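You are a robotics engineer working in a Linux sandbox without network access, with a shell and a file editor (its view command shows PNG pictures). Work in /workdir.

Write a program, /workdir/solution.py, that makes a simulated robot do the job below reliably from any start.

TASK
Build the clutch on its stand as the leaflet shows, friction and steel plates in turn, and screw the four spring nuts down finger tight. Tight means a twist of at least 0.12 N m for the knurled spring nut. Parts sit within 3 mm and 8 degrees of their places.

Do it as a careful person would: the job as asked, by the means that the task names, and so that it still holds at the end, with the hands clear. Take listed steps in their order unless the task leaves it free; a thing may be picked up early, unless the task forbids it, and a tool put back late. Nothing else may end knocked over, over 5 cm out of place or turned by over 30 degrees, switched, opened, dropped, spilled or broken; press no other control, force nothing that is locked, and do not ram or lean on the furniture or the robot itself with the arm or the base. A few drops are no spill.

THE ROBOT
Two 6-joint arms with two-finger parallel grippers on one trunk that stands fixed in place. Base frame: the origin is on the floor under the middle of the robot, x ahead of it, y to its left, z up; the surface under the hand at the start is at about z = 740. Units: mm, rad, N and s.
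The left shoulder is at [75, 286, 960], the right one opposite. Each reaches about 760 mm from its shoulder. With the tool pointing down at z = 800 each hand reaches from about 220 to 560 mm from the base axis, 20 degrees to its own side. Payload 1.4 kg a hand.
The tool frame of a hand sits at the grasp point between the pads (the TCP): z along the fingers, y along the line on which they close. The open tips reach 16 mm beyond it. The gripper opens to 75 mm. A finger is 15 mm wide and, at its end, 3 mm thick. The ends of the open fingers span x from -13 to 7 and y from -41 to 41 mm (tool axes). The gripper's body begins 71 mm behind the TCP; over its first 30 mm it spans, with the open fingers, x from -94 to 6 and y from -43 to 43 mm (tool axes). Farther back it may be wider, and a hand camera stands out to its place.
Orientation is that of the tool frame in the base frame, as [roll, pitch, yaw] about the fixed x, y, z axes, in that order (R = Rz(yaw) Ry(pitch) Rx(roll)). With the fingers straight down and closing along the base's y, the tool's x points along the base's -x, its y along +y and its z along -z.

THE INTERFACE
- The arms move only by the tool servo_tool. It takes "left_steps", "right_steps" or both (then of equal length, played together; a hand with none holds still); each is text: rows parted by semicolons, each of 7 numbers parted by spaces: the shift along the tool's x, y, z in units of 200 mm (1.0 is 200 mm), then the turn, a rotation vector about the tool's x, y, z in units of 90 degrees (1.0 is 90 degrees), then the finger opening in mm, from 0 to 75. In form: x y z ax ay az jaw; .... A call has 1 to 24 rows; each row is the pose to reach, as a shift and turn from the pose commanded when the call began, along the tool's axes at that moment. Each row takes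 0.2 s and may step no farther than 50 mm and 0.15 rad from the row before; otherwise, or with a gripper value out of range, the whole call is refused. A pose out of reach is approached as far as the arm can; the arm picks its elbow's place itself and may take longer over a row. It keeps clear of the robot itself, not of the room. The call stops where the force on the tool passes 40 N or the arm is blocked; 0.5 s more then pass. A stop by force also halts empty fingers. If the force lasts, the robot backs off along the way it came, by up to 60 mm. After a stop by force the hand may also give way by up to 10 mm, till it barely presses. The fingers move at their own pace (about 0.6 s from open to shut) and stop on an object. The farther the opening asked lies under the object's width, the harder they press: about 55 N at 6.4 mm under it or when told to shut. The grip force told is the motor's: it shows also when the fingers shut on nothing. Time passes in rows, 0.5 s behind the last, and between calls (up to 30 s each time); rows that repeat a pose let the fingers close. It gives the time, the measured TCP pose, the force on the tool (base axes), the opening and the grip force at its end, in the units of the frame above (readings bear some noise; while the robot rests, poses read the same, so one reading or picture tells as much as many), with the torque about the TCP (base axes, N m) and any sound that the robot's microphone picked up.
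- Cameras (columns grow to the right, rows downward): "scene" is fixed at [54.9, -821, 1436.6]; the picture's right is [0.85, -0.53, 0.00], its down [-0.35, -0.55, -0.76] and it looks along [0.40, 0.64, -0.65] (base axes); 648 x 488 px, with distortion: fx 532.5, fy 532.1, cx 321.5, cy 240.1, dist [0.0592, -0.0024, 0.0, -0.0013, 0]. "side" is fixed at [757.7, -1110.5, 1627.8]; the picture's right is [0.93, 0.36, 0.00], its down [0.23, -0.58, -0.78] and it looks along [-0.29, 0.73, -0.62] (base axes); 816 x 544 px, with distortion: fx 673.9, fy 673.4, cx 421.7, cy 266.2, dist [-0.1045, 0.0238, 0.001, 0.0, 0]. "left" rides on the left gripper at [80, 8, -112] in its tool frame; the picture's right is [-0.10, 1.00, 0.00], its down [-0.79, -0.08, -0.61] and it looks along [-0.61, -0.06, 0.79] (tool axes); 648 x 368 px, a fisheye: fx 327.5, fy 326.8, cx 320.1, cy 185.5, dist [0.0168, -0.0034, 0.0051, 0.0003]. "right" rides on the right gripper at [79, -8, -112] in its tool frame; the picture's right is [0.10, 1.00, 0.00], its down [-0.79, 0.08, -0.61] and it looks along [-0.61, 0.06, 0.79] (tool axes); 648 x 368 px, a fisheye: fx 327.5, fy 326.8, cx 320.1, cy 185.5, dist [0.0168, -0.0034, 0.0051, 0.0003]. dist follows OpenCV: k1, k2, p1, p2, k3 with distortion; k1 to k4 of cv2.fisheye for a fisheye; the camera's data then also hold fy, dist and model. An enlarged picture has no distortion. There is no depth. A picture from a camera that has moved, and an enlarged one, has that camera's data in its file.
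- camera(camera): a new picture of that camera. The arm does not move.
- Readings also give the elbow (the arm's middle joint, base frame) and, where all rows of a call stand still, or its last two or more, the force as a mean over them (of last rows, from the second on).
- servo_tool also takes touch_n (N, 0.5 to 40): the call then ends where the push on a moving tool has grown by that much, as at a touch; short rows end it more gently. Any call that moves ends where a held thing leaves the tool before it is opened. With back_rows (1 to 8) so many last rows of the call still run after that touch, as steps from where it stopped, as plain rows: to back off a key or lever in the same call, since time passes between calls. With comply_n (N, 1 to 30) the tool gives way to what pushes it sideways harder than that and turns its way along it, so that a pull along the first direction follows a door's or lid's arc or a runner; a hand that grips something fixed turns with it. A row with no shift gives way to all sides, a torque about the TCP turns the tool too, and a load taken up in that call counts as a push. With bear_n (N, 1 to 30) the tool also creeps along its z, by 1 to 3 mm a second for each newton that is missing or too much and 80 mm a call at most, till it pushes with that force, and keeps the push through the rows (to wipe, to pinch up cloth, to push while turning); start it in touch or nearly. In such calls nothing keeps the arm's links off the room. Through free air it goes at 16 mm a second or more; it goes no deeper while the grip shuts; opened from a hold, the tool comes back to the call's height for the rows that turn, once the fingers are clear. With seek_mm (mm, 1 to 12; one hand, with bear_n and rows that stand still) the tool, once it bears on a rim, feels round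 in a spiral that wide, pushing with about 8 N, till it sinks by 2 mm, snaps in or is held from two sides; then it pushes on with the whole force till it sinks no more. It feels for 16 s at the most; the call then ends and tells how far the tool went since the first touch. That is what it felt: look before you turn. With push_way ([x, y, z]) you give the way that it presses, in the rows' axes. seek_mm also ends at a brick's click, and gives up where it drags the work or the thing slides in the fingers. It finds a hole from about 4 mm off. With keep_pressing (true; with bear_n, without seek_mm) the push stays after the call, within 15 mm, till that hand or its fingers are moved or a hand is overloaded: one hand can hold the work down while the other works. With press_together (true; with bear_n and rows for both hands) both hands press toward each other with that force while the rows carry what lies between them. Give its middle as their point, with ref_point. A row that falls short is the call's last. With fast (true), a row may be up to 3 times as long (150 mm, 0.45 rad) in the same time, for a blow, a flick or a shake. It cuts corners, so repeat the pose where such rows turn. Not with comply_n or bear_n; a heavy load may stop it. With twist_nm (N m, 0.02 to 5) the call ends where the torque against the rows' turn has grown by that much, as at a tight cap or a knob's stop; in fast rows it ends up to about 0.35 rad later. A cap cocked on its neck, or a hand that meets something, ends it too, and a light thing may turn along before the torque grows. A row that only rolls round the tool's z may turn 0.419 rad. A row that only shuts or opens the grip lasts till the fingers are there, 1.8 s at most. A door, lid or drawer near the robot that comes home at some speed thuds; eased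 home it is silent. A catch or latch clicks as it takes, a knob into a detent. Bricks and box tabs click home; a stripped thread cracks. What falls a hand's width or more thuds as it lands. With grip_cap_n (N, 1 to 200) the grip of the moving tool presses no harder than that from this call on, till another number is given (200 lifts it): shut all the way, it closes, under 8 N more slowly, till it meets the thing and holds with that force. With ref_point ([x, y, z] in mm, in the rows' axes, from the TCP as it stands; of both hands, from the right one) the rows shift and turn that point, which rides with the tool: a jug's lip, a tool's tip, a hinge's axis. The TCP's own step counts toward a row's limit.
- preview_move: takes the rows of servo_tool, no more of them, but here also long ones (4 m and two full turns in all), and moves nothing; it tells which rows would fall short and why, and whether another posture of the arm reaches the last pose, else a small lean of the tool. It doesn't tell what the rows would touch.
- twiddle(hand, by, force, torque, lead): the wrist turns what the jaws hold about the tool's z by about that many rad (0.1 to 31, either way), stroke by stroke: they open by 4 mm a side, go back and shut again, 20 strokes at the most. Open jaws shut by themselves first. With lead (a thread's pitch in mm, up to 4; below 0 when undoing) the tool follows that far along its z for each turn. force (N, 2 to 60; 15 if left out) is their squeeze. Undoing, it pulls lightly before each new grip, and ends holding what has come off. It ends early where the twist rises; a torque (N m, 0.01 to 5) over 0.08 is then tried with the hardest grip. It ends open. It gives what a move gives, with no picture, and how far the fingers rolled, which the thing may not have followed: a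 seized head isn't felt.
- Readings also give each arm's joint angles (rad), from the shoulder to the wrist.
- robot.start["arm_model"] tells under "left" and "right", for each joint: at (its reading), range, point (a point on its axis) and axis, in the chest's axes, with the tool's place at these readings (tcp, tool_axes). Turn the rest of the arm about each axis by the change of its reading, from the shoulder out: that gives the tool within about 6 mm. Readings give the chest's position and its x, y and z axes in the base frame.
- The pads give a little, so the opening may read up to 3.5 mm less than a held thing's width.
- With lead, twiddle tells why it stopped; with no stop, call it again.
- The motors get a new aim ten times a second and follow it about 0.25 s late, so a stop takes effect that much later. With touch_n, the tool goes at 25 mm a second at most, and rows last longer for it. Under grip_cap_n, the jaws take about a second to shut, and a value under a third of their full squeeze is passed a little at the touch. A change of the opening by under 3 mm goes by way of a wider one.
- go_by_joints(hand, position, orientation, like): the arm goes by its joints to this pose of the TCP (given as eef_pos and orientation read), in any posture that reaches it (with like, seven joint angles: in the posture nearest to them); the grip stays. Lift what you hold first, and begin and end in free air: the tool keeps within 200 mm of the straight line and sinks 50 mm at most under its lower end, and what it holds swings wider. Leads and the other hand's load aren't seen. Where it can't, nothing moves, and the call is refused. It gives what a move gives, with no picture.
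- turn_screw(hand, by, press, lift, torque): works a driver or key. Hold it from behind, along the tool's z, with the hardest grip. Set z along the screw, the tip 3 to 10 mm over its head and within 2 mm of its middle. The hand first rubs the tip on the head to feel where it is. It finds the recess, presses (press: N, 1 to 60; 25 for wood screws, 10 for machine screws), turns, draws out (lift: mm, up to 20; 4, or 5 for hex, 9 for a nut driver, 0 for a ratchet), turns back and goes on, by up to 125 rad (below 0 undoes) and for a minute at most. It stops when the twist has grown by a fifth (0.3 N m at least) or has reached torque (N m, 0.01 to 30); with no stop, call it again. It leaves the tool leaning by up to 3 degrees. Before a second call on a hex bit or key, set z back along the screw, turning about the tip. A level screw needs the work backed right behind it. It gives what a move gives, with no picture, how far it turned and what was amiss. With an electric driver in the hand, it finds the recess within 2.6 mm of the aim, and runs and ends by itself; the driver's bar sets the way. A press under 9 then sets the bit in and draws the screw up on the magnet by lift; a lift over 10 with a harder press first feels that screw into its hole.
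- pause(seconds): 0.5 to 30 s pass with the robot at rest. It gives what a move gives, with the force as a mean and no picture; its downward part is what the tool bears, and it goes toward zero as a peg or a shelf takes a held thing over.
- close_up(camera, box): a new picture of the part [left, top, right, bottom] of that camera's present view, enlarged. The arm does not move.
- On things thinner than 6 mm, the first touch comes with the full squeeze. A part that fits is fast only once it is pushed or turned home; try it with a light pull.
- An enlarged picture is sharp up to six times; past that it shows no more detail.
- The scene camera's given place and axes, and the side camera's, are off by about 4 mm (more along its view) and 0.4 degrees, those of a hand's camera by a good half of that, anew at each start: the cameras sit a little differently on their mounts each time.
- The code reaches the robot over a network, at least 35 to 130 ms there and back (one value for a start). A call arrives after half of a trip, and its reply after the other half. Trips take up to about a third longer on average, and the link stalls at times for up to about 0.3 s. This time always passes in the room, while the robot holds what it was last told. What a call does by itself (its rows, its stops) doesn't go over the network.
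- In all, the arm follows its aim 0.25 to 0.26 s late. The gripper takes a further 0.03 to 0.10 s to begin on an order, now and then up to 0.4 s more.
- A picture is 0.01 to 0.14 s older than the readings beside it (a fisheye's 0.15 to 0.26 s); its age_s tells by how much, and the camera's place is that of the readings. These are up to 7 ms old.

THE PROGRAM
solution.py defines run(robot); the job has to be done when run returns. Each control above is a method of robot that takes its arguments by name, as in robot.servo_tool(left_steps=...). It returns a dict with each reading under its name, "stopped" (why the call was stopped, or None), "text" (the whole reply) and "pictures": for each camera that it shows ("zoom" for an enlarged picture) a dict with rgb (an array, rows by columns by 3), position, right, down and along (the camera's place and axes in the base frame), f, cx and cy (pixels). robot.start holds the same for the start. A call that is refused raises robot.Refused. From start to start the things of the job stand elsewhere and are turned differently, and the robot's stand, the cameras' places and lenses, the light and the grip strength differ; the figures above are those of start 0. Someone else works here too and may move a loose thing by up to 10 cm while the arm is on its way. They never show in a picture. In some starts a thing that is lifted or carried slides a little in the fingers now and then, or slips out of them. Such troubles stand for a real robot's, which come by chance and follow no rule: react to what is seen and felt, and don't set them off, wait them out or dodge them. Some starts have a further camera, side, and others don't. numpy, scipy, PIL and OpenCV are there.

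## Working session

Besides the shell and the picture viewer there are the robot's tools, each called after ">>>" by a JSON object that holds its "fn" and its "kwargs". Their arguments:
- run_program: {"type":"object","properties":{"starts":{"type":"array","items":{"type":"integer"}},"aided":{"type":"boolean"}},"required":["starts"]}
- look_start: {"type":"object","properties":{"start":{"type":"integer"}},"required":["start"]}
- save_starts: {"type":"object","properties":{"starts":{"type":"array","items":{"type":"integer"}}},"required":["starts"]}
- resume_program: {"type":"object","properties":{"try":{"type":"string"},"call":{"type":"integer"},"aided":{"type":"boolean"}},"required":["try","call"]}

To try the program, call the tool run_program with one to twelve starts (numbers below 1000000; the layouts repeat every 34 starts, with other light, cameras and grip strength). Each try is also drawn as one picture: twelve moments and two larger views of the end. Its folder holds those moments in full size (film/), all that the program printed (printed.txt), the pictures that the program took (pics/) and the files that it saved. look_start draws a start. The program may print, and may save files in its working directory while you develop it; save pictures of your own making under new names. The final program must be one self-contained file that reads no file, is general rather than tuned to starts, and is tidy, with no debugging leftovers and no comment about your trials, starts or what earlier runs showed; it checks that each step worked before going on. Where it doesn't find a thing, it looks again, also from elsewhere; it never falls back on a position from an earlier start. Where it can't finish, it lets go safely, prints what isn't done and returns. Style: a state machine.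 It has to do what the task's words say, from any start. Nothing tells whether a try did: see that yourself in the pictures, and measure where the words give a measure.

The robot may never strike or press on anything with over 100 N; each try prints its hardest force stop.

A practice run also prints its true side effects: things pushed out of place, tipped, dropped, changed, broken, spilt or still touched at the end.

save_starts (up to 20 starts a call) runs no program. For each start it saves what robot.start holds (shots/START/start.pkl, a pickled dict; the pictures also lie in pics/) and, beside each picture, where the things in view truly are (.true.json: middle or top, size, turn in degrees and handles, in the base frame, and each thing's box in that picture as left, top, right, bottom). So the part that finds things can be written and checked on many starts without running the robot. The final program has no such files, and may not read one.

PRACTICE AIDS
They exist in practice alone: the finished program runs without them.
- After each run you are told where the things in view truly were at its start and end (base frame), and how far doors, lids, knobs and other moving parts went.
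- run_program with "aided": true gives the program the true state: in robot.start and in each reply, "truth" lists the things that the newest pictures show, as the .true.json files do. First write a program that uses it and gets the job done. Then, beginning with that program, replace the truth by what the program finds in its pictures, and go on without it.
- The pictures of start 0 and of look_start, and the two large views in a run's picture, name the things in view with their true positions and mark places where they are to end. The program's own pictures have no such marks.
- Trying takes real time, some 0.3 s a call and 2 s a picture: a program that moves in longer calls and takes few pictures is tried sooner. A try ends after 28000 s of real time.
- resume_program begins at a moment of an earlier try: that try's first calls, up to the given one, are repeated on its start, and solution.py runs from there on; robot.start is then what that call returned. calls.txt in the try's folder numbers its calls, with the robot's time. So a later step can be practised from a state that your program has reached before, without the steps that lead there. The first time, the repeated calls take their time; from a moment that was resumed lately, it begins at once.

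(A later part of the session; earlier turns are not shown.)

```bash
cd /workdir; cat src/e_room.py src/f_finding.py
```

```text
# ---------------------------------------------------------------------------
# The room: what stands where, and how much space it leaves the hand.
# ---------------------------------------------------------------------------

BLADE = np.array([(6.5, -60), (6, 15.5), (-4, 15.5), (-94, -42)])  # a finger's outline in the tool's x and z
HAND_BODY = np.array(  # points on the gripper's body, the camera and the wrist
    [(x, y, z) for x in (-94, -44, 8) for y in (-60, -30, 0, 30, 60) for z in (-55, -100)]
    + [(x, y, z) for x, z in ((45, -116), (88, -105), (102, -122), (85, -136)) for y in (-20, -7, 7, 20)]
    + [(-44 + 45 * np.cos(a), 45 * np.sin(a), z) for a in np.arange(6) * np.pi / 3 for z in (-150, -240)])


def pinch_point(tilt, reach):
    """The middle of the pads, in the tool's frame, at reach above their lowest point."""
    height = BLADE @ -np.array([np.sin(tilt * DEG), np.cos(tilt * DEG)])
    low = height.argmin()
    sides = [np.arange(low, -1, -1), np.arange(low, len(BLADE))]
    x, z = np.mean([[np.interp(height[low] + reach, height[side], BLADE[side, k]) for k in (0, 1)]
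                    for side in sides], axis=0)
    return np.array([x, 0, z])


def hand_points(opening):
    """Points on the whole hand, in the tool's frame."""
    along = np.array([0, 0.04, 0.08, 0.13, 0.2, 0.28, 0.36, 0.45, 0.55, 0.7, 0.85, 1])[:, None]
    x, z = np.vstack([BLADE[1] + along * (BLADE[0] - BLADE[1]), BLADE[2] + along * (BLADE[3] - BLADE[2]),
                      np.c_[np.zeros(7), np.linspace(15.5, -44, 7)]]).T
    back = np.interp(-z, [-15.5, 0, 12, 30, 48], [2.6, 5, 7, 14.5, 22])
    blades = [np.c_[x, side * (opening / 2 + y) + 0 * x, z] for side in (-1, 1) for y in (0, back)]
    return np.vstack(blades + [HAND_BODY])


def gap(aside, above):
    """The distance to a solid, from how far a point is beside it and above it. Below 0 is inside."""
    return np.hypot(np.maximum(aside, 0), np.maximum(above, 0)) + np.minimum(np.maximum(aside, above), 0)


def beside(box, points):
    return np.maximum(abs(points[..., 0] - box[0]) - box[2], abs(points[..., 1] - box[1]) - box[3])


def floor_at(point):
    return BOARD_TOP if beside(BOARD, point) < 0 else TABLE_TOP


class Part:
    def __init__(self, kind, T, match=0.0):
        self.kind, self.T, self.match = kind, T, match

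    @property
    def middle(self):
        return carry(self.T, EZ * self.kind.height / 2)

    @property
    def upright(self):
        return tilt_of(self.T) < 12

    @property
    def heading(self):
        """The yaw of the axis of a part that lies or leans."""
        return np.arctan2(self.T[1, 2], self.T[0, 2]) / DEG

    @property
    def on_stand(self):
        return norm(self.middle[:2]) < 58 and self.skin[:, 2].min() > 6

    @property
    def skin(self):
        return carry(self.T, self.kind.skin)

    def distance(self, points):
        x, y, z = carry(inv(self.T), points).T
        cx, cy, inner, outer, bottom, top = self.kind.bulk.T[..., None]
        radius = np.hypot(x - cx, y - cy)
        aside = np.maximum(radius - outer, np.where(inner > 0, inner - radius, -np.inf))
        return gap(aside, z - top if self.upright else np.maximum(z - top, bottom - z)).min(0)


class Room:
    """The bench and the parts: loose ones, and those built onto the stand."""

    BASE = 0, 0, 61, 61, BOARD_TOP, 0
    SHAFT = [ring(0, 20.8, 0, 10), ring(0, 8.4, 0, 42.5)]
    ROOMY = 25   # more clearance than this is of no account
    CRUISE = 45  # no loose part is taller, wherever it may have been put

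    def __init__(self):
        self.loose, self.built = [], []
        self.trunk = ORIGIN
        self.leaflet = None

    def fitted(self, kind):
        return [part for part in self.built if part.kind is kind]

    @property
    def top(self):
        return max([self.SHAFT[1][5]] + [part.T[2, 3] + part.kind.height for part in self.built])

    @property
    def assembly(self):
        return alone(STAND) + [(part.kind.shape, part.T) for part in self.built]

    def behind_leaflet(self, points):
        """How far points lie behind the plane of the leaning leaflet, and how far beside it."""
        x, y, z = np.moveaxis(carry(inv(self.leaflet[0]), points), -1, 0)
        return x - 0.34 * z, abs(y) - self.leaflet[1]

    def clearance(self, points, floor):
        """For each set of points, the least distance to the things that rise above floor."""
        shape, points = points.shape[:-1], points.reshape(-1, 3)
        _, y, z = points.T
        own = carry(inv(self.trunk), points)
        shelf = gap(beside(SHELF, own), own[:, 2] - SHELF[5]) - 7
        shoulders = np.hypot(own[:, 0] - 75, abs(own[:, 1]) - 286) - 62
        bins = gap(np.minimum(y + BOARD[3] + 150, BOARD[3] + 45 - y), z - 90)
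        least = np.minimum.reduce([shelf, shoulders, bins])
        if floor < TABLE_TOP:
            least = np.minimum(least, z - TABLE_TOP)
        if self.leaflet:
            behind, aside = self.behind_leaflet(points)
            least = np.minimum(least, gap(np.maximum(-behind, aside), z - 300))
        low = np.flatnonzero(z < 75 + self.ROOMY)
        points, nearest = points[low], least[low]
        x, y, z = points.T
        for box in [BOARD, BLOCK, self.BASE] + RAILS:
            near = (beside(box, points) < self.ROOMY) & (box[5] > floor)
            nearest[near] = np.minimum(nearest[near], gap(beside(box, points[near]), z[near] - box[5]))
        for cx, cy, _, outer, _, top in PEGS + [PEDESTAL] + self.SHAFT:
            nearest = np.minimum(nearest, gap(np.hypot(x - cx, y - cy) - outer, z - top))
        for part in self.loose + self.built:
            cx, cy, cz = part.middle
            near = np.maximum.reduce([abs(x - cx), abs(y - cy), z - cz]) < part.kind.radius + self.ROOMY + 3
            nearest[near] = np.minimum(nearest[near], part.distance(points[near]))
        least[low] = nearest
        return least.reshape(shape).min(-1)

    def space(self, poses, points, floor=-np.inf):
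        """The clearance of points that ride with the tool, at each of the poses."""
        poses = np.array(poses).reshape(-1, 4, 4)
        return self.clearance(points @ poses[:, :3, :3].transpose(0, 2, 1) + poses[:, None, :3, 3], floor)

    def in_sight(self, eye, point):
        """Whether nothing that is tall stands between the eye and the point."""
        line = point + np.arange(60, max(norm(eye - point), 61), 10)[:, None] * unit(eye - point)
        return self.clearance(line[None], BOARD_TOP)[0] > 0

    def route(self, arm, goal, points):
        """Link angles that lead the arm to the pose goal, as low as leaves it clear of the room."""
        def leeway(poses):
            lowest = (poses[:, 2, :3] @ points.T).min(1) + poses[:, 2, 3]
            return np.minimum(self.space(poses, points), lowest - self.CRUISE + 22)

        start, end = arm.tool, arm.angles_for([goal])[0]
        ends = np.array([start, goal])
        needed = leeway(ends) - 1
        best = -np.inf, None
        for rise in (0, 20, 45, 75, 110, 150, 200):
            height = min(start[2, 3], goal[2, 3]) + rise
            path = [arm.links] + [q for T in ends for q in self.above(arm, T, height)] + [end]
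            fine = np.vstack([np.linspace(a, b, int(np.abs(b - a).max() / (1.5 * DEG)) + 2)
                              for a, b in zip(path, path[1:])])
            poses = arm.tool_at(fine)
            away = norm(poses[:, None, :3, 3] - ends[:, :3, 3], axis=2)
            spare = (leeway(poses) - np.minimum((needed + away / 4).min(1), 22)).min()
            if spare >= 0:
                return path[1:]
            if spare > best[0]:
                best = spare, path[1:]
        if best[0] < -12:
            raise Trouble("no clear way for the arm")
        return best[1]

    @staticmethod
    def above(arm, T, height):
        """The link angles, if any, for a pose that high over T, drawn in or out as far as reach demands."""
        if height < T[2, 3] + 5:
            return []
        outward = carry(spin(arm.bearing(T[:3, 3])), EX)
        lift = EZ * (height - T[2, 3])
        q, spare = arm.solve([pose(lift + outward * d) @ T for d in (0, -15, 15, -30, 30, -50, -80, -120)])
        return list(q[spare > 0][:1])


# ---------------------------------------------------------------------------
# Finding things: the board, the leaflet and the loose parts in a picture.
# ---------------------------------------------------------------------------

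FIXTURE = alone(STAND) + alone(TRAY)


def register(view, body, pivot, doubt, span, grain=0.8, least=0.2):
    """Corrects the view's camera pose by a body whose place is known. Tells the correction and the fit."""
    fit = locate(view, [(shape, pose(-pivot) @ T) for shape, T in body], pose(pivot), doubt, span, grain=grain, tries=3)
    correction = pose(pivot) @ inv(fit.T) if fit.match > least else ORIGIN
    view.eye = correction @ view.eye
    view.hand = [(shape, correction @ T) for shape, T in view.hand]
    return correction, fit


def tints(rgb):
    """The logarithms of red to green and of blue to green, and of green."""
    red, green, blue = np.moveaxis(np.log(rgb + 4), -1, 0)
    return red - green, blue - green, green


def from_above(view, xs, ys, z):
    """The picture laid out on a level grid, and where the grid is in sight."""
    points = np.stack(np.broadcast_arrays(xs[:, None], ys, z), -1)
    flat = points.reshape(-1, 3)
    return view.sample(view.rgb, view.project(flat).reshape(len(xs), -1, 2)), view.shows(flat).reshape(len(xs), -1)


def find_leaflet(views):
    """The pose of the middle of the leaflet's foot and half its width, from where table turns to paper."""
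    xs, ys, feet = np.arange(98.0, 280, 2), np.arange(-450.0, 450, 6), []
    for view in views:
        rgb, seen = from_above(view, xs, ys, TABLE_TOP)
        red, blue, level = tints(rgb)
        grey = seen & (abs(red) < 0.13) & (abs(blue) < 0.15)
        step = grey[6:] & grey[:-6] & (level[6:] - level[:-6] > 0.25)
        feet += [(xs[column.argmax() + 5], y) for column, y in zip(step.T, ys) if column.any()]
    if len(feet) < 20:
        return None
    feet = np.array(feet)
    lines = [carry(spin(-yaw), np.c_[feet, 0 * feet[:, 0]]) for yaw in range(-30, 31)]
    votes = np.array([(abs(p[:, :1] - xs) < 3.5).sum(0) for p in lines])
    k, column = np.unravel_index(votes.argmax(), votes.shape)
    x, y, _ = lines[k][abs(lines[k][:, 0] - xs[column]) < 5].T
    ends = np.percentile(y, (2, 98))
    return spin(k - 30) @ pose((np.median(x) - 2, ends.mean(), TABLE_TOP)), np.ptp(ends) / 2 + 30


def on_bench(room, point):
    behind, aside = room.behind_leaflet(point) if room.leaflet else (-1, 0)
    return beside(BOARD, point) < 110 and point[0] > BOARD[0] - BOARD[2] - 55 and (behind < 4 or aside > 0)


def circles(view, room):
    """Places where the picture shows a circle as big as one of the large parts."""
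    xs, ys, z = np.arange(-340.0, 240, 2), np.arange(-560.0, 560, 2), BOARD_TOP + 6
    rgb, seen = from_above(view, xs, ys, z)
    tone = 8 * np.sqrt(rgb + 6)
    gx, gy = cv2.Sobel(tone, -1, 0, 1) / 4, cv2.Sobel(tone, -1, 1, 0) / 4
    slope = np.sqrt((gx ** 2 + gy ** 2).sum(2))
    weight = cv2.erode(seen.astype(np.float32), None) / (slope + 1) / (slope + 12)
    dx, dy = np.mgrid[-32:33, -32:33] * 2.0
    angle, score = 2 * np.arctan2(dy, dx), 0
    for radius in (49.5, 58):
        band = np.exp(-0.5 * ((np.hypot(dx, dy) - radius) / 1.8) ** 2)
        parts = ((gx ** 2 - gy ** 2, np.cos(angle)), (2 * gx * gy, np.sin(angle)))
        score = np.maximum(score, sum(cv2.filter2D(g.sum(2) * weight, -1, band * k / band.sum()) for g, k in parts))
    rows, columns = np.nonzero((score == cv2.dilate(score, np.ones((41, 41)))) & (score > 0.2))
    places = [np.array([xs[i], ys[j], z]) for i, j in zip(rows, columns)]
    return [place for place in places if on_bench(room, place) and norm(place[:2]) > 70]


def looks_like(view, part):
    """Whether the part's rim has the colour of its kind, and its middle is solid or open as it should be."""
    a = np.arange(0, 2 * np.pi, 0.1)
    woody = []
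    for radius in (44, 24):
        points = carry(part.T, np.c_[radius * np.cos(a), radius * np.sin(a), 3 + 0 * a])
        points = points[view.shows(points)]
        if len(points) < 12:
            return False
        woody.append(np.median(tints(view.sample(view.rgb, view.project(points)[None]))[0]) > 0.1)
    return woody[0] == (part.kind is FRICTION_PLATE) and (part.kind in PLATES or not woody[1])


def large_parts(view, room):
    parts = []
    for place in circles(view, room):
        rough = []
        for kind in (BASKET, HUB, PRESSURE_PLATE) + PLATES:
            guess = pose((*place[:2], floor_at(place) + 5 * (kind in PLATES)))
            fits = scan(view, alone(kind.shape), [guess @ spin(a) for a in range(0, kind.period, 5)], 22, 1.5)
            rough += [Part(kind, fit.T, fit.match) for fit in fits[:1] if looks_like(view, Part(kind, fit.T))]
        found = []
        for part in sorted(rough, key=lambda part: -part.match)[:2]:
            expected = rested(view, part, floor_at(part.middle) + 5 * (part.kind in PLATES))
            fit = locate(view, alone(part.kind.shape), expected, [5, 5, 4, 1, 1, 5], 5, (-3, 3), 1, 3)
            found.append(Part(part.kind, pose(fit.T[:3, 3]) @ spin(yaw_of(fit.T)), fit.match))
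        if found and best_of(found).match > 0.28:
            parts.append(best_of(found))
    return parts


def rested(view, part, floor):
    """The part's pose after sliding along the line of sight till its lowest point is at floor."""
    sight = part.middle - view.eye[:3, 3]
    return pose(sight * (floor - part.skin[:, 2].min()) / sight[2]) @ part.T


def support(kind, middle, leaning):
    """The height of what a small part with its middle there would rest on."""
    if beside(Room.BASE, middle) < 0:
        return 0
    if kind is WASHER and norm(middle[:2] - PEDESTAL[:2]) < 20:
        return PEDESTAL[5]
    return BOARD_TOP if beside(BOARD, middle) < (-2 if leaning else 3) else TABLE_TOP


def attitudes(kind, view, pixel):
    """The ways in which a small part seen at a pixel may rest: its pose, doubt and handicap."""
    ways = [(0, 0, 0.5, 0)] + [(0, 180, 0.5, 0.02)] * (kind is PIN)
    if kind is not WASHER:
        ways += [(yaw, 76 if kind is PIN else 90, 1, 0.02) for yaw in range(0, 360 if kind is PIN else 180, 20)]
    ways += [(yaw, 35, 10, 0.05) for yaw in range(0, 360, 45) if kind is not PIN]
    for yaw, tilt, lean, handicap in ways:
        centred = spin(yaw) @ pose(R=rot(EY * tilt * DEG)) @ pose(-EZ * kind.height / 2)
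        for floor in (TABLE_TOP, BOARD_TOP, PEDESTAL[5], 0):
            middle = view.at_height(pixel, floor - carry(centred, kind.skin)[:, 2].min())[0]
            if support(kind, middle, lean > 1) == floor:
                yield pose(middle) @ centred, [6, 6, 1.5, lean, lean, 10], handicap


def explain(view, kinds, blob, clear):
    """The small part that best accounts for a patch of colour."""
    def merit(kind, fit, handicap):
        skin = carry(fit.T, kind.skin)
        hidden = TRAY.hides(view.eye[:3, 3], skin + 2 * EZ)
        hull = view.silhouette(skin if hidden.all() else skin[~hidden]) & clear
        return (fit.match + (hull & blob).sum() / (hull | blob).sum()) / 2 - handicap

    guesses = [(merit(kind, fit, handicap), kind, fit.T, expected, doubt, handicap)
               for kind in kinds for expected, doubt, handicap in attitudes(kind, view, np.argwhere(blob).mean(0)[::-1])
               for fit in scan(view, alone(kind.shape), [expected], 7, 0.5)]
    guesses.sort(key=lambda guess: -guess[0])
    parts = []
    for _, kind, T, expected, doubt, handicap in guesses[:5] + [guess for guess in guesses[5:] if not guess[5]]:
        fit = refine(view, alone(kind.shape), T, expected, doubt, (5, 3, 2))
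        parts.append(Part(kind, fit.T, merit(kind, fit, handicap)))
    return best_of(parts) if parts else None


def colour_masks(view, scale):
    """For each colour of small part: its kinds, where the picture shows it, and whether larger things have it too."""
    red, blue, level = tints(view.rgb)
    small = cv2.resize((level * 40).astype(np.uint8), None, fx=0.25, fy=0.25, interpolation=cv2.INTER_AREA)
    shade = cv2.resize(cv2.medianBlur(small, 2 * int(7 * scale) + 1), tuple(view.size)) / 40 - level
    return [([NUT], blue - red > 0.55, False),
            ([SPRING, BUSH], (blue < -0.6) & (red < 0.35 - blue / 5), False),
            ([BEARING], (red > 0.36) & (blue > -0.7) & (red + blue / 2 > 0.2), True),
            ([PIN, WASHER], (shade > 0.9) | (shade > 0.4) & (red < 0.1) & (blue > -0.12), True)]


def small_parts(view, room, large):
    def disc(radius):
        return cv2.getStructuringElement(cv2.MORPH_ELLIPSE, (2 * int(radius * scale) + 1,) * 2)

    def outside(solids, margin):
        masks = [view.silhouette(points) for points in solids]
        return cv2.dilate(np.any(masks, 0).astype(np.uint8), disc(margin)) == 0

    scale = view.scale(view.at_height(view.size * (0.5, 0.3), BOARD_TOP)[0])
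    clear = outside([carry(T, shape.creases[:, :3]) for shape, T in view.hand[:2]], 1.5)
    parts = []
    for kinds, mask, common in colour_masks(view, scale):
        covers = [part.skin for part in room.built if common or part.kind in kinds]
        if common:
            covers += [part.skin for part in large + parts] + [cuboid(*Room.BASE), cuboid(*BLOCK)]
        if covers:
            mask &= outside(covers, 3)
        mask = cv2.morphologyEx((mask & clear).astype(np.uint8), cv2.MORPH_CLOSE, disc(1.2))
        cv2.drawContours(mask, cv2.findContours(mask, cv2.RETR_EXTERNAL, cv2.CHAIN_APPROX_SIMPLE)[0], -1, 1, -1)
        count, labels = cv2.connectedComponents(cv2.morphologyEx(mask, cv2.MORPH_OPEN, disc(3.5)))
        for blob in [labels == k for k in range(1, count)]:
            while blob.any():
                place = view.at_height(np.argwhere(blob).mean(0)[::-1], BOARD_TOP)[0]
                if not on_bench(room, place) or not 90 < blob.sum() / view.scale(place) ** 2 < 1800:
                    break
                part = explain(view, kinds, blob, clear)
                if part is None or part.match < 0.35 or not view.silhouette(part.skin)[blob].any():
                    break
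                parts.append(part)
                rest = blob & ~view.silhouette(part.skin)
                blob = cv2.morphologyEx(rest.astype(np.uint8), cv2.MORPH_OPEN, disc(3.5)) > 0
    return parts


def plain(view, part):
    """Whether the picture could not miss the part, were it there."""
    return view.scale(part.middle) > 2 and view.shows(part.skin).mean() > 0.8


def detect(view, room):
    """The loose parts in a picture. The less of a part is in sight, and the farther off, the less it counts."""
    view.neighbours = []
    large = large_parts(view, room)
    view.neighbours = FIXTURE
    small = small_parts(view, room, large + [part for part in room.loose if part.kind.large and not plain(view, part)])
    view.neighbours = []
    for part in large + small:
        part.match *= (0.5 + view.shows(part.skin).mean() / 2) * min(1, view.scale(part.middle) / 1.4) ** 0.3
    return large + small


def distinct(parts):
    """The likeliest of the parts, such that no two are in one place."""
    kept = []
    for part in sorted(parts, key=lambda part: -part.match):
        if all(norm((part.middle - other.middle)[:2]) > 0.8 * (part.kind.radius + other.kind.radius)
               or part.kind.large != other.kind.large and {part.kind, other.kind}.isdisjoint((PIN, BEARING))
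               for other in kept):
            kept.append(part)
    return kept
```

```bash
cd /workdir; cat src/g_plan.py
```

```text
# ---------------------------------------------------------------------------
# Planning: the leaflet's steps, how to take hold of a part, and where to bring it.
# ---------------------------------------------------------------------------

class Step:
    """One part to fit, with the heights of its underside.

    seat: where it belongs. gate: where it meets the rim that it has to pass, if it is held
    till then. release: the range in which to let it go. within: how well to aim, in mm.
    mate: the part whose place and turn it has to follow.
    """

    def __init__(self, kind, seat, gate, release, within, mate=None):
        self.kind, self.seat, self.gate, self.release, self.within, self.mate = kind, seat, gate, release, within, mate

    def datum(self, room):
        T = next((part.T for part in room.fitted(self.mate)), ORIGIN)
        return pose((*T[:2, 3], self.seat)) @ spin(yaw_of(T))

    def places(self, room):
        """The places that are free for the part, in the datum's frame."""
        if self.kind not in (SPRING, NUT):
            return [ORIGIN]
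        places = [pose((*post, 0)) for post in POSTS]
        return [T for T in places
                if all(norm((self.datum(room) @ T - part.T)[:2, 3]) > 12 for part in room.fitted(self.kind))]


STEPS = [
    Step(BUSH, 10, 39, (11.5, 20), 0.8),
    Step(BASKET, 10, 28.5, (11.5, 15), 1.5),
    Step(WASHER, 28.2, 39, (31.5, 36), 1.2),
    Step(HUB, 19.3, 30, (21, 25), 0.8),
    Step(FRICTION_PLATE, 22.8, None, (39.5, 47), 1.0, BASKET),
    Step(STEEL_PLATE, 25.6, None, (39.5, 47), 1.0, HUB),
    Step(FRICTION_PLATE, 27.3, None, (39.5, 47), 1.0, BASKET),
    Step(STEEL_PLATE, 30.1, None, (39.5, 47), 1.0, HUB),
    Step(FRICTION_PLATE, 32, None, (39.5, 47), 1.0, BASKET),
    Step(PRESSURE_PLATE, 35, 71.8, (55, 66), 1.2, HUB),
    Step(BEARING, 47.2, 52, (49.5, 53.5), 0.7, PRESSURE_PLATE),
    *[Step(SPRING, 42, 71.8, (44, 58), 1.3, HUB)] * 4,
    *[Step(NUT, 60.5, 71.8, (68.5, 72), 0.7, HUB)] * 4,
    Step(PIN, 45, 55.2, (46, 52), 0.6, BEARING),
]

TILTS = -25, -12, 0, 15, 30, 45
GAP = 5.5       # between each open finger and the part that it is about to take
LET_GO = 2.5    # between each finger and a part that it has fitted
WIDE_GAP = 8    # between each finger and a part that it has set down
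RIGHTING = {BUSH: 28, SPRING: 20, NUT: 28, BEARING: 35, WASHER: 35, PIN: 8}  # let go at this tilt, it still stands up


class Grasp:
    """A tool pose in a part's frame, the part's width between the pads, and what speaks against it."""

    def __init__(self, local, width, gap, handicap):
        self.local, self.width, self.handicap = local, width, handicap
        self.opening = min(75, width + 2 * gap)


class Plan:
    """Which arm takes which part, and how. spot is the tool pose that sets it down, if it isn't to be fitted yet."""

    def __init__(self, rating, arm, part, grasp=None, spot=None):
        self.rating, self.arm, self.part, self.grasp, self.spot = rating, arm, part, grasp, spot


def hand_tilt(T):
    return np.arctan2(-T[..., 2, 0], -T[..., 2, 2]) / DEG


def hand_yaw(T):
    return np.arctan2(-T[..., 0, 1], T[..., 1, 1]) / DEG


def pinches(part, cramped):
    """Where a part can be pinched as it lies: the point, the hand's yaw, the width, the reach and the skew."""
    kind, yaw, tilt = part.kind, yaw_of(part.T), tilt_of(part.T)
    if kind in PLATES:
        rims = [(0, 39.8, 54.9), (22.5, 39.8, 49.5)] if kind is FRICTION_PLATE else [(15, 36.2, 49.4), (0, 39.4, 49.4)]
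        return [(carry(part.T @ spin(a), ((inner + outer) / 2, 0, kind.pinch)), yaw + a + turn, outer - inner, kind.reach, 0)
                for first, inner, outer in rims for a in np.arange(first, 360, kind.period) for turn in (-90, 90)]
    point = carry(part.T, EZ * kind.pinch) if part.upright or kind is PIN else part.middle
    if part.upright or tilt > 165:
        yaws = np.arange(0, 360, 7.5 if cramped else 15)
        if kind is HUB or kind is PRESSURE_PLATE and not cramped:
            yaws = yaw + np.arange(45 * (kind is HUB), 360, 90)
        return [(point, a, kind.width, kind.reach if part.upright else 2, 0) for a in yaws]
    found = [(point, part.heading + turn + skew, kind.width, 5, abs(skew))
             for turn in (0, 180) for skew in (0, -14, 14, -28, 28)[:5 if cramped else 1]]
    if abs(tilt - 90) < 20:
        found += [(part.middle, part.heading + turn, kind.height, 5, 0) for turn in (-90, 90)]
    return found


def grasps(part, cramped):
    """The ways to take a part; where it is cramped, also shallower, off centre or with less of a gap."""
    kind, ways, tilts = part.kind, [(0, 0, GAP)], TILTS
    if cramped:
        tall = kind.height - kind.pinch + kind.reach > 9 if part.upright else abs(tilt_of(part.T) - 90) > 25
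        ways = [(up, along, gap) for up in (0, 2.5, 6)[:2 + tall] for along in (0, -3, 3)[:1 if kind.large else 3]
                for gap in (GAP, 3.5)]
        tilts += (38, 50)
    back, found = inv(part.T), []
    for point, yaw, width, reach, skew in pinches(part, cramped):
        level = carry(spin(yaw), EX)
        for tilt in tilts:
            tool = hand_pose(point, yaw, tilt) @ pose(-pinch_point(tilt, reach))
            found += [Grasp(back @ pose(up * EZ + along * level) @ tool, width, gap + skew / 14,
                            skew / 5 + (up + abs(along)) / 2) for up, along, gap in ways]
    return found


def rate(room, arm, poses, opening, floor=-np.inf):
    """How good each tool pose is: by clearance, reach to spare and an easy posture. Below 0 it won't do."""
    poses = np.array(poses)
    opening = np.broadcast_to(opening, len(poses))
    spare, space = arm.solve(poses)[1], np.full(len(poses), -10.0)
    for jaw in set(opening[spare > 0]):
        some = (spare > 0) & (opening == jaw)
        space[some] = room.space(poses[some], hand_points(jaw), floor)
    askew = np.abs(wrap(hand_yaw(poses) - arm.bearing(poses[0, :3, 3]))) / 60 + np.abs(hand_tilt(poses) - 15) / 25
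    return np.where(space > 0, 5 + 2.5 * np.minimum(space, 4) + np.minimum(spare, 12) / 4 - askew, space - 1)


def rated_grasps(room, arm, part, cramped):
    """The grasps that the arm can make: (rating, tool pose, grasp)."""
    ways = grasps(part, cramped)
    tools = part.T @ np.array([grasp.local for grasp in ways])
    floor = floor_at(part.middle) if part.kind is WASHER else support(part.kind, part.middle, not part.upright)
    ratings = rate(room, arm, tools, [grasp.opening for grasp in ways], floor)
    return [(rating - grasp.handicap, tool, grasp) for rating, tool, grasp in zip(ratings, tools, ways) if rating > 0]


def hemmed_in(arms, room, part):
    """Whether the clutch, once it is built, will be in the way of taking the part."""
    later = copy(room)
    later.loose = []
    later.built = [Part(step.kind, raised(place, step.seat)) for step in set(STEPS) for place in step.places(Room())]
    return all(rating < 13 for arm in arms for rating, _, _ in rated_grasps(later, arm, part, False))


def best_place(room, arm, step, hold, width):
    """The place and turn, in the datum's frame, at which the arm best fits a part that it holds so; and its rating."""
    turns = np.arange(0, 360, 15 if step.kind is BASKET else step.kind.period or 15)
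    places = np.array([place @ spin(turn) for place in step.places(room) for turn in turns])
    tools = raised(step.datum(room), step.release[1] - step.seat) @ places @ inv(hold)
    rating = rate(room, arm, tools, width + 2 * LET_GO)
    rating[arm.solve(raised(tools, max((step.gate or 0) - step.release[1], 0) + 25))[1] < -1] = -10
    return places[rating.argmax()], rating.max()


def free_spots(room, arm, builder, part):
    """Clear places on the board that both arms reach, with ratings; the best few."""
    grid = np.array([(x, y, BOARD_TOP + 2.0) for x in range(-195, 70, 15) for y in range(-405, 410, 15)])
    room_for = part.kind.radius + (4 if part.kind.large else 16)
    a = np.arange(12) * np.pi / 6
    disc = np.vstack([np.c_[r * np.cos(a), r * np.sin(a), 0 * a] for r in np.linspace(3, room_for, 4)])
    space = np.minimum(room.clearance(grid[:, None] + disc, BOARD_TOP), -beside(BOARD, grid) - room_for)
    free = (space > 4) & ((grid[:, 0] < -60) | (norm(grid, axis=1) > 140))
    grid, rating = grid[free], np.minimum(space[free], 20) / 5
    if not len(grid):
        return []
    top, tilts = EZ * 70, np.array([0, 15, 30, 45])
    reached = builder.solve([hand_pose(top, builder.bearing(top), tilt) for tilt in tilts])[1] > 5 - tilts / 4.4
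    for hand, tilt in ((builder, tilts[reached.argmax()]), (arm, 45)):
        poses = np.array([hand_pose(point + 15 * EZ, hand.bearing(point), tilt) for point in grid])
        spare = np.minimum(hand.solve(poses)[1], room.space(poses, HAND_BODY))
        rating += np.where(spare > 0, np.minimum(spare, 15) / 4, -20)
    rating -= norm(grid - part.middle, axis=1) / 120
    spots = []
    for k in np.argsort(-rating):
        if rating[k] > -8 and len(spots) < 6 and all(norm(grid[k] - point) > 50 for point, _ in spots):
            spots.append((grid[k] - 2 * EZ, rating[k]))
    return spots


def best_spot(room, arm, spots, part, hold, width):
    """The tool pose that best sets down a part held so, and its rating.

    It is best left standing. One that lies may also be laid along the arm, to be stood up from there.
    """
    kind, poses, bonuses = part.kind, [], []
    for tilt in [hand_tilt(part.T @ inv(hold))] if kind.large else [*range(-30, 48, 5), 48]:
        tool = hand_pose((0, 0, 0), 0, tilt)
        T = tool @ hold
        lean = tilt_of(T) if kind is PIN else min(tilt_of(T), 180 - tilt_of(T))
        if lean < RIGHTING.get(kind, 5):
            bonus, yaws = np.full(7, 6 - 2.5 * lean / RIGHTING.get(kind, 5)), np.linspace(-90, 90, 7)
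        elif 66 < lean < 116 and not part.upright:
            turns = np.array([160, 180, 200] + [-20, 0, 20] * (kind is not PIN) + [115, 245, 90, 270])
            bonus, yaws = -2 - abs(lean - 88) / 10 - abs(wrap(turns, 180)) / 15, turns - Part(kind, T).heading
        else:
            continue
        bottom = carry(T, kind.skin)[:, 2].min()
        drop = max(0.0, bottom - carry(tool, hand_points(0))[:, 2].min())
        foot = np.r_[Part(kind, T).middle[:2], bottom - drop]
        for point, rating in spots if drop < 4.5 else ():
            poses += [pose(point) @ spin(arm.bearing(point) + yaw) @ pose(-foot) @ tool for yaw in yaws]
            bonuses += list(bonus + rating / 2 - drop / 3)
    if not poses:
        return None, -np.inf
    rating = rate(room, arm, poses, width + 2 * WIDE_GAP, BOARD_TOP)
    rating = np.where(rating > 0, rating / 2 + bonuses, -np.inf)
    return poses[rating.argmax()], rating.max()


def shortlist(room, arm, part, cramped, misses):
    """The best grasp of each sort, best first. Grasps like those that went wrong count for less."""
    def like(tool, other):
        return norm((tool - other)[:3, 3]) < 15 and abs(wrap(hand_yaw(tool) - hand_yaw(other), 180)) < 25

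    rated = [(rating - 4 * sum(hand is arm and like(tool, other) for hand, other in misses), tool, grasp)
             for rating, tool, grasp in rated_grasps(room, arm, part, cramped)]
    sorts = {}
    for rating, tool, grasp in sorted(rated, key=lambda entry: -entry[0]):
        side = round(grasp.local[:3, 3] @ grasp.local[:3, 1] / 45) if part.upright else round(hand_yaw(tool) / 45)
        sorts.setdefault((round(hand_tilt(tool)), grasp.width, side), (rating, grasp))
    return list(sorts.values())


def make_plan(room, arm, builder, step, part, misses):
    """The best that the arm can do with the part: fit it in this step, or else bring it to where that is easier."""
    best, spots = Plan(-np.inf, arm, part), None
    for cramped in (False, True):
        choices = shortlist(room, arm, part, cramped, misses)
        for rating, grasp in choices if part.upright and part.kind is step.kind else ():
            if rating + 10 > best.rating:
                placing = best_place(room, arm, step, inv(grasp.local), grasp.width)[1]
                if placing > 0 and min(rating, placing + 3) + 10 > best.rating:
                    best = Plan(min(rating, placing + 3) + 10, arm, part, grasp)
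        for rating, grasp in choices[:14] if best.rating < 19 else ():
            spots = free_spots(room, arm, builder, part) if spots is None else spots
            spot, setting = best_spot(room, arm, spots, part, inv(grasp.local), grasp.width)
            if 0.6 * rating + 0.5 * setting > best.rating:
                best = Plan(0.6 * rating + 0.5 * setting, arm, part, grasp, spot)
        if best.grasp and choices and choices[0][0] > 13:
            break
    return best


def nut_pose(post, yaw, tilt):
    """The tool pose whose pads cover a nut over all of its way down the stud at post."""
    return hand_pose((*post[:2], 69), yaw, tilt) @ pose(-pinch_point(tilt, 5))


def sweep(room, arm, post, tilt):
    """The first and the last yaw of the longest clockwise turn that the hand can make about a nut."""
    yaws = arm.bearing(post) + np.arange(75, -76, -7.5)
    good = rate(room, arm, [nut_pose(post, yaw, tilt) for yaw in yaws], NUT.width + 9) > 9
    runs = [(a, b) for a in range(len(yaws)) for b in range(a, len(yaws)) if good[a:b + 1].all()]
    return yaws[list(max(runs, key=lambda run: run[1] - run[0], default=(10, 10)))]
```

```bash
cd /workdir; cat src/h_rig.py src/i_hand.py; cat exp/dev.py
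```

```text
# ---------------------------------------------------------------------------
# The two arms in the room: getting about, and learning how the arms sit.
# ---------------------------------------------------------------------------

class Rig:
    """One arm works while the other is parked at its side."""

    SIGHT = np.array([-np.sin(22 * DEG), 0, np.cos(22 * DEG)])  # the camera's clearest way past the fingertips
    PARKING = {"left": hand_pose((250, 420, 1010), 30), "right": hand_pose((200, -560, 1000), -60)}

    def __init__(self, robot):
        self.robot = robot
        self.arms = self.right, self.left = Arm(robot, "right"), Arm(robot, "left")
        self.arm = self.right
        self.room = Room()
        self.room.trunk = self.arm.calibrated
        self.held = self.hold = None  # the part in the hand, and its pose in the tool's frame
        self.sightings = []

    @property
    def builder(self):
        return min(self.arms, key=lambda arm: norm(arm.span(np.zeros(3))))

    def points(self, jaw=None):
        """Points on the hand and on what it holds."""
        points = hand_points(max(jaw or 0, self.arm.opening))
        return np.vstack([points, carry(self.hold, self.held.kind.skin)]) if self.held else points

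    def go(self, goal, jaw=None):
        self.arm.rush(self.room.route(self.arm, goal, self.points(jaw)), jaw)

    def park(self):
        self.arm.frame = self.arm.calibrated
        self.go(self.arm.frame @ self.PARKING[self.arm.side])

    def use(self, arm):
        if arm is not self.arm:
            self.park()
            self.arm = arm

    def first_clear(self, poses, jaw=None, needed=10, point=None):
        """The first of the poses that is in reach and clear of the room; if may be, with the point in sight."""
        clear = []
        for T in np.array(poses)[self.arm.solve(poses)[1] > 0]:
            if self.room.space(T, self.points(jaw))[0] > needed:
                if point is None or self.room.in_sight((T @ self.arm.mount)[:3, 3], point):
                    return T
                clear.append(T)
        if not clear:
            raise Trouble("no clear pose is within reach")
        return clear[0]

    def over(self, tool, height, jaw=None, needed=6, point=None):
        """A clear pose about that high over the tool pose, drawn back as far as reach demands."""
        back = carry(spin(self.arm.bearing(tool[:3, 3])), -EX)
        poses = [pose(height * more * (EZ + share * back)) @ tool
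                 for more in (1, 1.4, 0.7) for share in (0, 0.3, -0.3, 0.6, 1)]
        return self.first_clear(poses, jaw, needed, point)

    def face(self, point, distance, yaw=None, tilt=5, jaw=None):
        """Brings the camera to look at a point from that far, about as yaw and tilt say."""
        self.arm.frame = self.arm.calibrated
        bearing = self.arm.bearing(point)
        yaw = bearing if yaw is None else yaw
        turns = wrap(bearing - yaw) * np.array([0, 0.3, 0.6, 1, 1, 1, 1, 1]) + [0, 0, 0, 0, -35, 35, -70, 70]
        stances = [(far, turn, more) for far in (1, 1.15, 0.88, 1.35) for turn in turns
                   for more in (0, 10, -10, 20, -20, 30, -30, 40) if -30 < tilt + more < 50]
        stances.sort(key=lambda stance: 6 * abs(stance[0] - 1) + abs(stance[1]) / 45 + abs(stance[2]) / 20)
        poses = [hand_pose(point, yaw + turn, tilt + more) @ pose(-self.arm.mount[:3, 3] - far * distance * self.SIGHT)
                 for far, turn, more in stances]
        self.go(self.first_clear(poses, jaw, 12, point), jaw)

    def home(self, view, body, pivot, doubt, span, grain=0.8, least=0.2):
        """Corrects where the arm is thought to be, by a body in view whose place is known."""
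        correction, fit = register(view, body, pivot, doubt, span, grain, least)
        self.arm.frame = correction @ self.arm.frame
        return fit.match > least

    def find_stand(self):
        """Looks over the bench for the stand's red base, and moves the frame of the work to it."""
        for x, y in ((0, 0), (0, -220), (0, 220), (-150, -110), (-150, 110), (140, 0)):
            self.face(np.array([x, y, 0.0]), 380)
            view = self.arm.look()
            red = view.rgb[..., 0] > 1.55 * view.rgb[..., 1:].max(2) + 5
            _, _, boxes, centres = cv2.connectedComponentsWithStats(red.astype(np.uint8))
            for k in np.argsort(-boxes[1:, 4])[:2] + 1:
                guess = pose(view.at_height(centres[k], 0)[0])
                fit = locate(view, alone(STAND), guess, [30, 30, 12, 6, 6, 20], 30, range(-40, 50, 10), 2.5, 8)
                if fit.match > 0.3 and fit.count > 150:
                    frame = inv(pose(fit.T[:3, 3]) @ spin(wrap(yaw_of(fit.T), 90))) @ self.arm.frame
                    for arm in self.arms:
                        arm.frame = arm.calibrated = self.room.trunk = frame
                    return
        raise Trouble("the stand is not to be seen")

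    def calibrate(self):
        """Views the stand from several postures, to learn how far the arm's links lie from their readings."""
        arm, origin = self.arm, np.zeros(3)
        stances = (0, 10, 0), (-35, 20, 10), (35, 20, -10), (0, -10, 0), (-50, 0, -15), (50, 0, 15), (0, 35, 0)
        for yaw, tilt, lean in stances:
            poses = np.array([hand_pose(origin, arm.bearing(origin) + yaw * k, tilt + more, lean * k) @ pose((x, 0, -z))
                              for more in (0, 10, 20) for k in (1, 0.6) for x, z in ((40, 135), (60, 190))])
            q, spare = arm.solve(poses)
            if spare.max() > 0:
                arm.rush([q[np.argmax(spare > 0)]])
                view = arm.look(10 * EZ, 125 if self.sighted(arm) < 2 else 100)
                rough = scan(view, alone(STAND), [spin(a) for a in (-6, 0, 6)], 70, 3, 2)[:3]
                fit = best_of(refine(view, alone(STAND), guess.T, guess.T, [20, 20, 20, 5, 5, 5],
                                     (24, 16, 10, 6, 3, 2, 2)) for guess in rough or [Fit(ORIGIN)])
                if fit.match > 0.3:
                    self.sightings.append((arm, arm.links, inv(view.eye) @ fit.T, origin, 1))
                    self.adjust()
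        if self.sighted(arm) < 2:
            raise Trouble("the %s camera does not see the stand well" % arm.side)

    def sighted(self, arm):
        return sum(sighting[0] is arm for sighting in self.sightings)

    def adjust(self):
        """Chooses the arms' errors and the stand's place so that all sightings of the bench agree.

        A sighting is an arm, its link angles, the stand's pose as its camera saw it, the point
        that was looked at, and a weight.
        """
        def frames(x):
            return [inv(pose(x[18:21]) @ spin(x[21])) @ pose(shift) for shift in (x[6:9], x[15:18])]

        def residuals(x):
            errors = [x[:18] / np.tile([1, 1, 1, 4, 4, 4, 3, 3, 3], 2)]
            for arm, frame, offsets in zip(self.arms, frames(x), (x[:6], x[9:15])):
                for hand, links, seen, pivot, weight in self.sightings:
                    if hand is arm:
                        T = frame @ arm.chain.tool(links + offsets * DEG) @ arm.mount @ seen @ pose(pivot)
                        errors.append(weight * step_to(pose(pivot), T) / np.repeat([2, 0.4 * DEG], 3))
            return np.concatenate(errors)

        stand = inv(self.room.trunk)
        first = np.r_[self.right.offsets / DEG, 0, 0, 0, self.left.offsets / DEG, 0, 0, 0, stand[:3, 3], yaw_of(stand)]
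        x = least_squares(residuals, first, loss="soft_l1", x_scale=1.0).x
        for arm, frame, offsets in zip(self.arms, frames(x), (x[:6], x[9:15])):
            arm.offsets, arm.frame, arm.calibrated = offsets * DEG, frame, frame
        self.room.trunk = inv(pose(x[18:21]) @ spin(x[21]))


# ---------------------------------------------------------------------------
# Handiwork: taking a part, setting it down, bringing it over its place, and turning a nut.
# ---------------------------------------------------------------------------

class Fitter(Rig):
    LIGHT_GRIP = NUT.width - 2.5  # the pads slip on a nut that has come home
    CLEAR_OF_NUT = NUT.width + 9
    TWIST = 0.25                  # N m, about twice what counts as tight

    def __init__(self, robot):
        super().__init__(robot)
        self.width = 0  # of the held part, between the pads

    def home_on_part(self, part, doubt, span):
        """Whether the part is seen where it is thought to be, or can't be seen from here at all."""
        view = self.arm.look(part.middle, part.kind.radius + span + 4)
        view.neighbours = self.room.assembly + alone(TRAY)
        hidden = TRUNK.hides(*np.split(carry(inv(self.arm.frame), [view.eye[:3, 3], part.middle]), 2))
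        grain = 1 if part.kind.large else 0.5
        return hidden or self.home(view, [(part.kind.shape, part.T)], part.middle, doubt, span, grain)

    def take(self, part, grasp):
        """Closes in on the part by eye, grips it and lifts it."""
        arm, tool = self.arm, part.T @ grasp.local
        vantage = self.over(tool, 75 if part.kind.large else 45, grasp.opening, point=part.middle)
        self.go(vantage, grasp.opening)
        arm.settle(vantage, tries=1)
        if not self.home_on_part(part, [10, 10, 4, 1, 1, 6], 15):
            raise Trouble("the %s is not where it was" % part.kind.name)
        tips = carry(tool, hand_points(0))[:, 2].min()
        hover = raised(tool, np.clip(part.skin[:, 2].max() + 4 - tips, 7, 14))
        for _ in range(3):
            arm.settle(hover, (1.5, 2), tries=2)
            if not self.home_on_part(part, [3, 3, 2, 1, 1, 3], 5):
                raise Trouble("the %s has moved" % part.kind.name)
            if norm((arm.tool - hover)[:2, 3]) < 2.5:
                break
        arm.settle(arm.tool_at(arm.nodded(arm.angles_for([tool])[0], 4)), (1.5, 1.5), tries=2)
        if arm.sink(tool[2, 3]) > 6.5:
            raise Trouble("the fingers do not get down beside the %s" % part.kind.name)
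        arm.grip(max(0, grasp.width - 10))
        if not grasp.width - 4.5 < arm.opening < grasp.width + 4:
            arm.grip(grasp.opening)
            raise Trouble("the fingers missed the %s" % part.kind.name)
        if not part.upright:
            part.T = turned(part.T, wrap(hand_yaw(tool) - part.heading, 90), part.middle)
        self.room.loose.remove(part)
        self.held, self.hold, self.width = part, inv(arm.tool) @ part.T, grasp.width
        lifted = self.over(tool, 45, needed=-5)
        arm.rush(arm.line(lifted, 2))
        arm.glide(lifted)
        arm.sag = (arm.angles_for([lifted])[0] - arm.links) * part.kind.large
        self.see_hold()

    def holding(self):
        return self.held is not None and self.arm.opening > self.width - 5 and self.arm.squeeze > 8

    def see_hold(self):
        """Measures how the part sits between the fingers."""
        arm, kind = self.arm, self.held.kind
        if not self.holding():
            raise Trouble("the %s has slipped out" % kind.name)
        self.held.T = arm.tool @ self.hold
        view, grain = arm.look(self.held.middle, kind.radius + 14), 1 if kind.large else 0.5
        lean = 1.5 if self.held.upright else 4
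        fit = locate(view, alone(kind.shape), self.held.T, [3, 3, 3, lean, lean, 4], 4, grain=grain)
        if fit.match < 0.3:
            swings = [self.held.T @ inv(self.hold) @ pose(R=rot(EY * a * DEG)) @ self.hold for a in range(-24, 25, 8)]
            slid = best_of(locate(view, alone(kind.shape), T, [8, 8, 3, 5, 5, 5], 12, grain=grain) for T in swings)
            fit = slid if slid.match > 1.25 * fit.match else fit
        if fit.match < 0.15:
            raise Trouble("the %s is not to be seen in the hand" % kind.name)
        self.held.T, self.hold = fit.T, inv(arm.tool) @ fit.T

    def let_go(self, gap):
        self.arm.grip(self.width + 2 * gap)
        self.held, self.arm.sag = None, np.zeros(6)

    def set_down(self, spot):
        """Lowers the held part onto the board at the tool pose spot, and leaves it there."""
        arm, part = self.arm, self.held
        above = self.over(spot, 30)
        self.go(above)
        arm.settle(above, tries=1)
        self.see_hold()
        arm.settle(arm.tool_at(arm.nodded(arm.angles_for([spot])[0], 8)), (3, 2), tries=2)
        arm.dip(6)
        while arm.tool[2, 3] > spot[2, 3] - 10 and arm.dip(3, False) > 1.2:
            pass
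        arm.ease()
        part.T = arm.tool @ self.hold
        self.let_go(WIDE_GAP)
        lean = tilt_of(part.T) if part.kind is PIN else min(tilt_of(part.T), 180 - tilt_of(part.T))
        if lean < 45:
            part.T = pose((*part.middle[:2], BOARD_TOP)) @ spin(yaw_of(part.T))
        self.room.loose.append(part)
        arm.rush(arm.line(self.over(arm.tool, 35, needed=-5), 3))

    def see_site(self, doubt=(5, 5, 5, 1, 1, 1), radius=85, extra=()):
        """A picture of the clutch, by which the arm learns where it is."""
        view = self.arm.look(EZ * min(self.room.top - 15, 45), radius)
        if self.held:
            view.blockers.append((self.held.kind.shape, self.arm.tool @ self.hold))
        before = view.eye
        for span in (2 * doubt[0], 30):
            if self.home(view, self.room.assembly + list(extra), 25 * EZ, doubt, span, least=0.13):
                view.blockers = [(shape, view.eye @ inv(before) @ T) for shape, T in view.blockers]
                return view
        raise Trouble("the clutch is not to be seen")

    def see_mate(self, view, mate):
        """Finds how a part has shifted and turned within its play. What rides on the hub goes with it."""
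        built = self.room.built
        body = [part for part in built if part.kind is mate or mate is HUB and part.kind is NUT]
        view.neighbours = alone(STAND) + [(part.kind.shape, part.T) for part in built if part not in body]
        T = body[0].T
        shapes = [(part.kind.shape, inv(T) @ part.T) for part in body]
        fit = best_of(refine(view, shapes, T @ spin(turn), T, [0.5, 0.5, 0.1, 0.05, 0.05, 3], (6, 4, 2.5, 2))
                      for turn in ((0, -3, 3, -6, 6) if mate.period else (0,)))
        view.neighbours = []
        if fit.match > 0.2 and fit.count > 30:
            shift = pose((*fit.T[:2, 3], T[2, 3])) @ spin(yaw_of(fit.T)) @ inv(T)
            for part in built:
                if part in body or mate is HUB and part.kind in (PRESSURE_PLATE, SPRING):
                    part.T = shift @ part.T

    def line_up(self, goal, within):
        """Hovers so that a dip of the shoulder will bring the held part to the pose goal."""
        arm, aims = self.arm, []
        for attempt in range(12):
            tool = goal @ inv(self.hold)
            aims.append(arm.nodded(arm.angles_for([tool])[0], 3.5))
            target = arm.tool_at(np.mean(aims[attempt > 1:][-3:] if attempt != 1 else aims[1:], axis=0))
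            arm.settle(target, (1, 1.5), tries=1 if attempt else 3, gain=0.3 if attempt else 0.6)
            view = self.see_site((1.5, 1.5, 1, 0.3, 0.3, 0.5), 70 if self.held.kind.large else 60)
            if self.has_slid(view):
                self.see_hold()
                continue
            height = arm.tool[2, 3] - tool[2, 3]
            miss = (arm.tool_at(arm.nodded(arm.links, -height)) @ self.hold - goal)[:2, 3]
            if norm(miss) < within * max(1, 0.5 + attempt / 8) and height > 1:
                return
        raise Trouble("the %s does not come to rest over its place" % self.held.kind.name)

    def has_slid(self, view):
        if not self.holding():
            return True
        body, T = alone(self.held.kind.shape), self.arm.tool @ self.hold
        view.blockers = []
        stays = refine(view, body, T, T, [0.3] * 6, (2, 2))
        moves = locate(view, body, T, [3, 3, 1, 2, 2, 2], 5, tries=2)
        return moves.match > 1.3 * stays.match and norm(np.diff(view.project([T[:3, 3], moves.T[:3, 3]]), axis=0)) > 4

    def stroke(self, start, post, angle, jaw, pace=17, **options):
        """Swings the open hand back to start, grips the nut, and turns it clockwise."""
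        arm = self.arm
        back = arm.arc(turned(start, wrap(hand_yaw(arm.tool) - hand_yaw(start)), post), post,
                       wrap(hand_yaw(start) - hand_yaw(arm.tool)), 17)
        forth = arm.arc(start, post, -angle, pace)
        rest = (back[-1] + forth[0]) / 2
        aims = [arm.aim] + back[1:] + [rest, rest]
        jaws = [self.CLEAR_OF_NUT] * (len(aims) - 1) + [jaw]
        if options:
            arm.move(aims, jaws, fast=True)
            return arm.send(forth[1:] + forth[-1:], **options)
        return arm.move(aims + forth[1:] + forth[-1:], jaws + [jaw] * len(forth), fast=True)


import pickle,os,base64,zlib,io,time
np.set_printoptions(precision=1,suppress=True,linewidth=220)
class Rec:
    """logs calls; n counts them as calls.txt does"""
    def __init__(s,r,n=0): s.r=r; s.start=r.start; s.Refused=r.Refused; s.n=n; s.t=0; s.truth=r.start.get('truth'); s.log=[]
    def __getattr__(s,name):
        if name.startswith('__'): raise AttributeError
        def call(**kw):
            r=getattr(s.r,name)(**kw); s.n+=1; s.t=r.get('t',s.t); s.last=r
            if r.get('pictures') and r.get('truth'): s.truth=r['truth']
            if r.get('stopped'): print('  [%d] stopped:'%s.n,r['stopped'])
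            return r
        return call
def dump(job,name):
    rob=job.robot
    class P(pickle.Pickler):
        def persistent_id(s,o):
            if o is rob: return 'robot'
            if isinstance(o,(Kind,Shape)): return [k for k,v in globals().items() if v is o][0]
            if isinstance(o,type) and o.__name__ in globals() and o.__module__==Kind.__module__: return o.__name__
    b=io.BytesIO(); P(b,2).dump(job); open(name,'wb').write(b.getvalue())
def load(data,robot):
    class U(pickle.Unpickler):
        def persistent_load(s,k): return robot if k=='robot' else globals()[k]
    return U(io.BytesIO(data)).load()
def overlay(view,items,name):
    im=np.clip(view.rgb*1.2,0,255).astype(np.uint8)
    for body,T in items:
        P,px,n=view.outline(body,T)
        if not len(P): continue
        off,st=view.nearest_edges(px,n,2)
        for u,o,s in zip(px,off,st):
            x,y=np.round(u).astype(int); im[y:y+2,x:x+2]=(0,255,0) if s>0 and abs(o)<1.0 else (255,0,255)
    cv2.imwrite(name+'.jpg',im[...,::-1])
def show(T): return step_to(np.eye(4),T)/[1,1,1,DEG,DEG,DEG]
```

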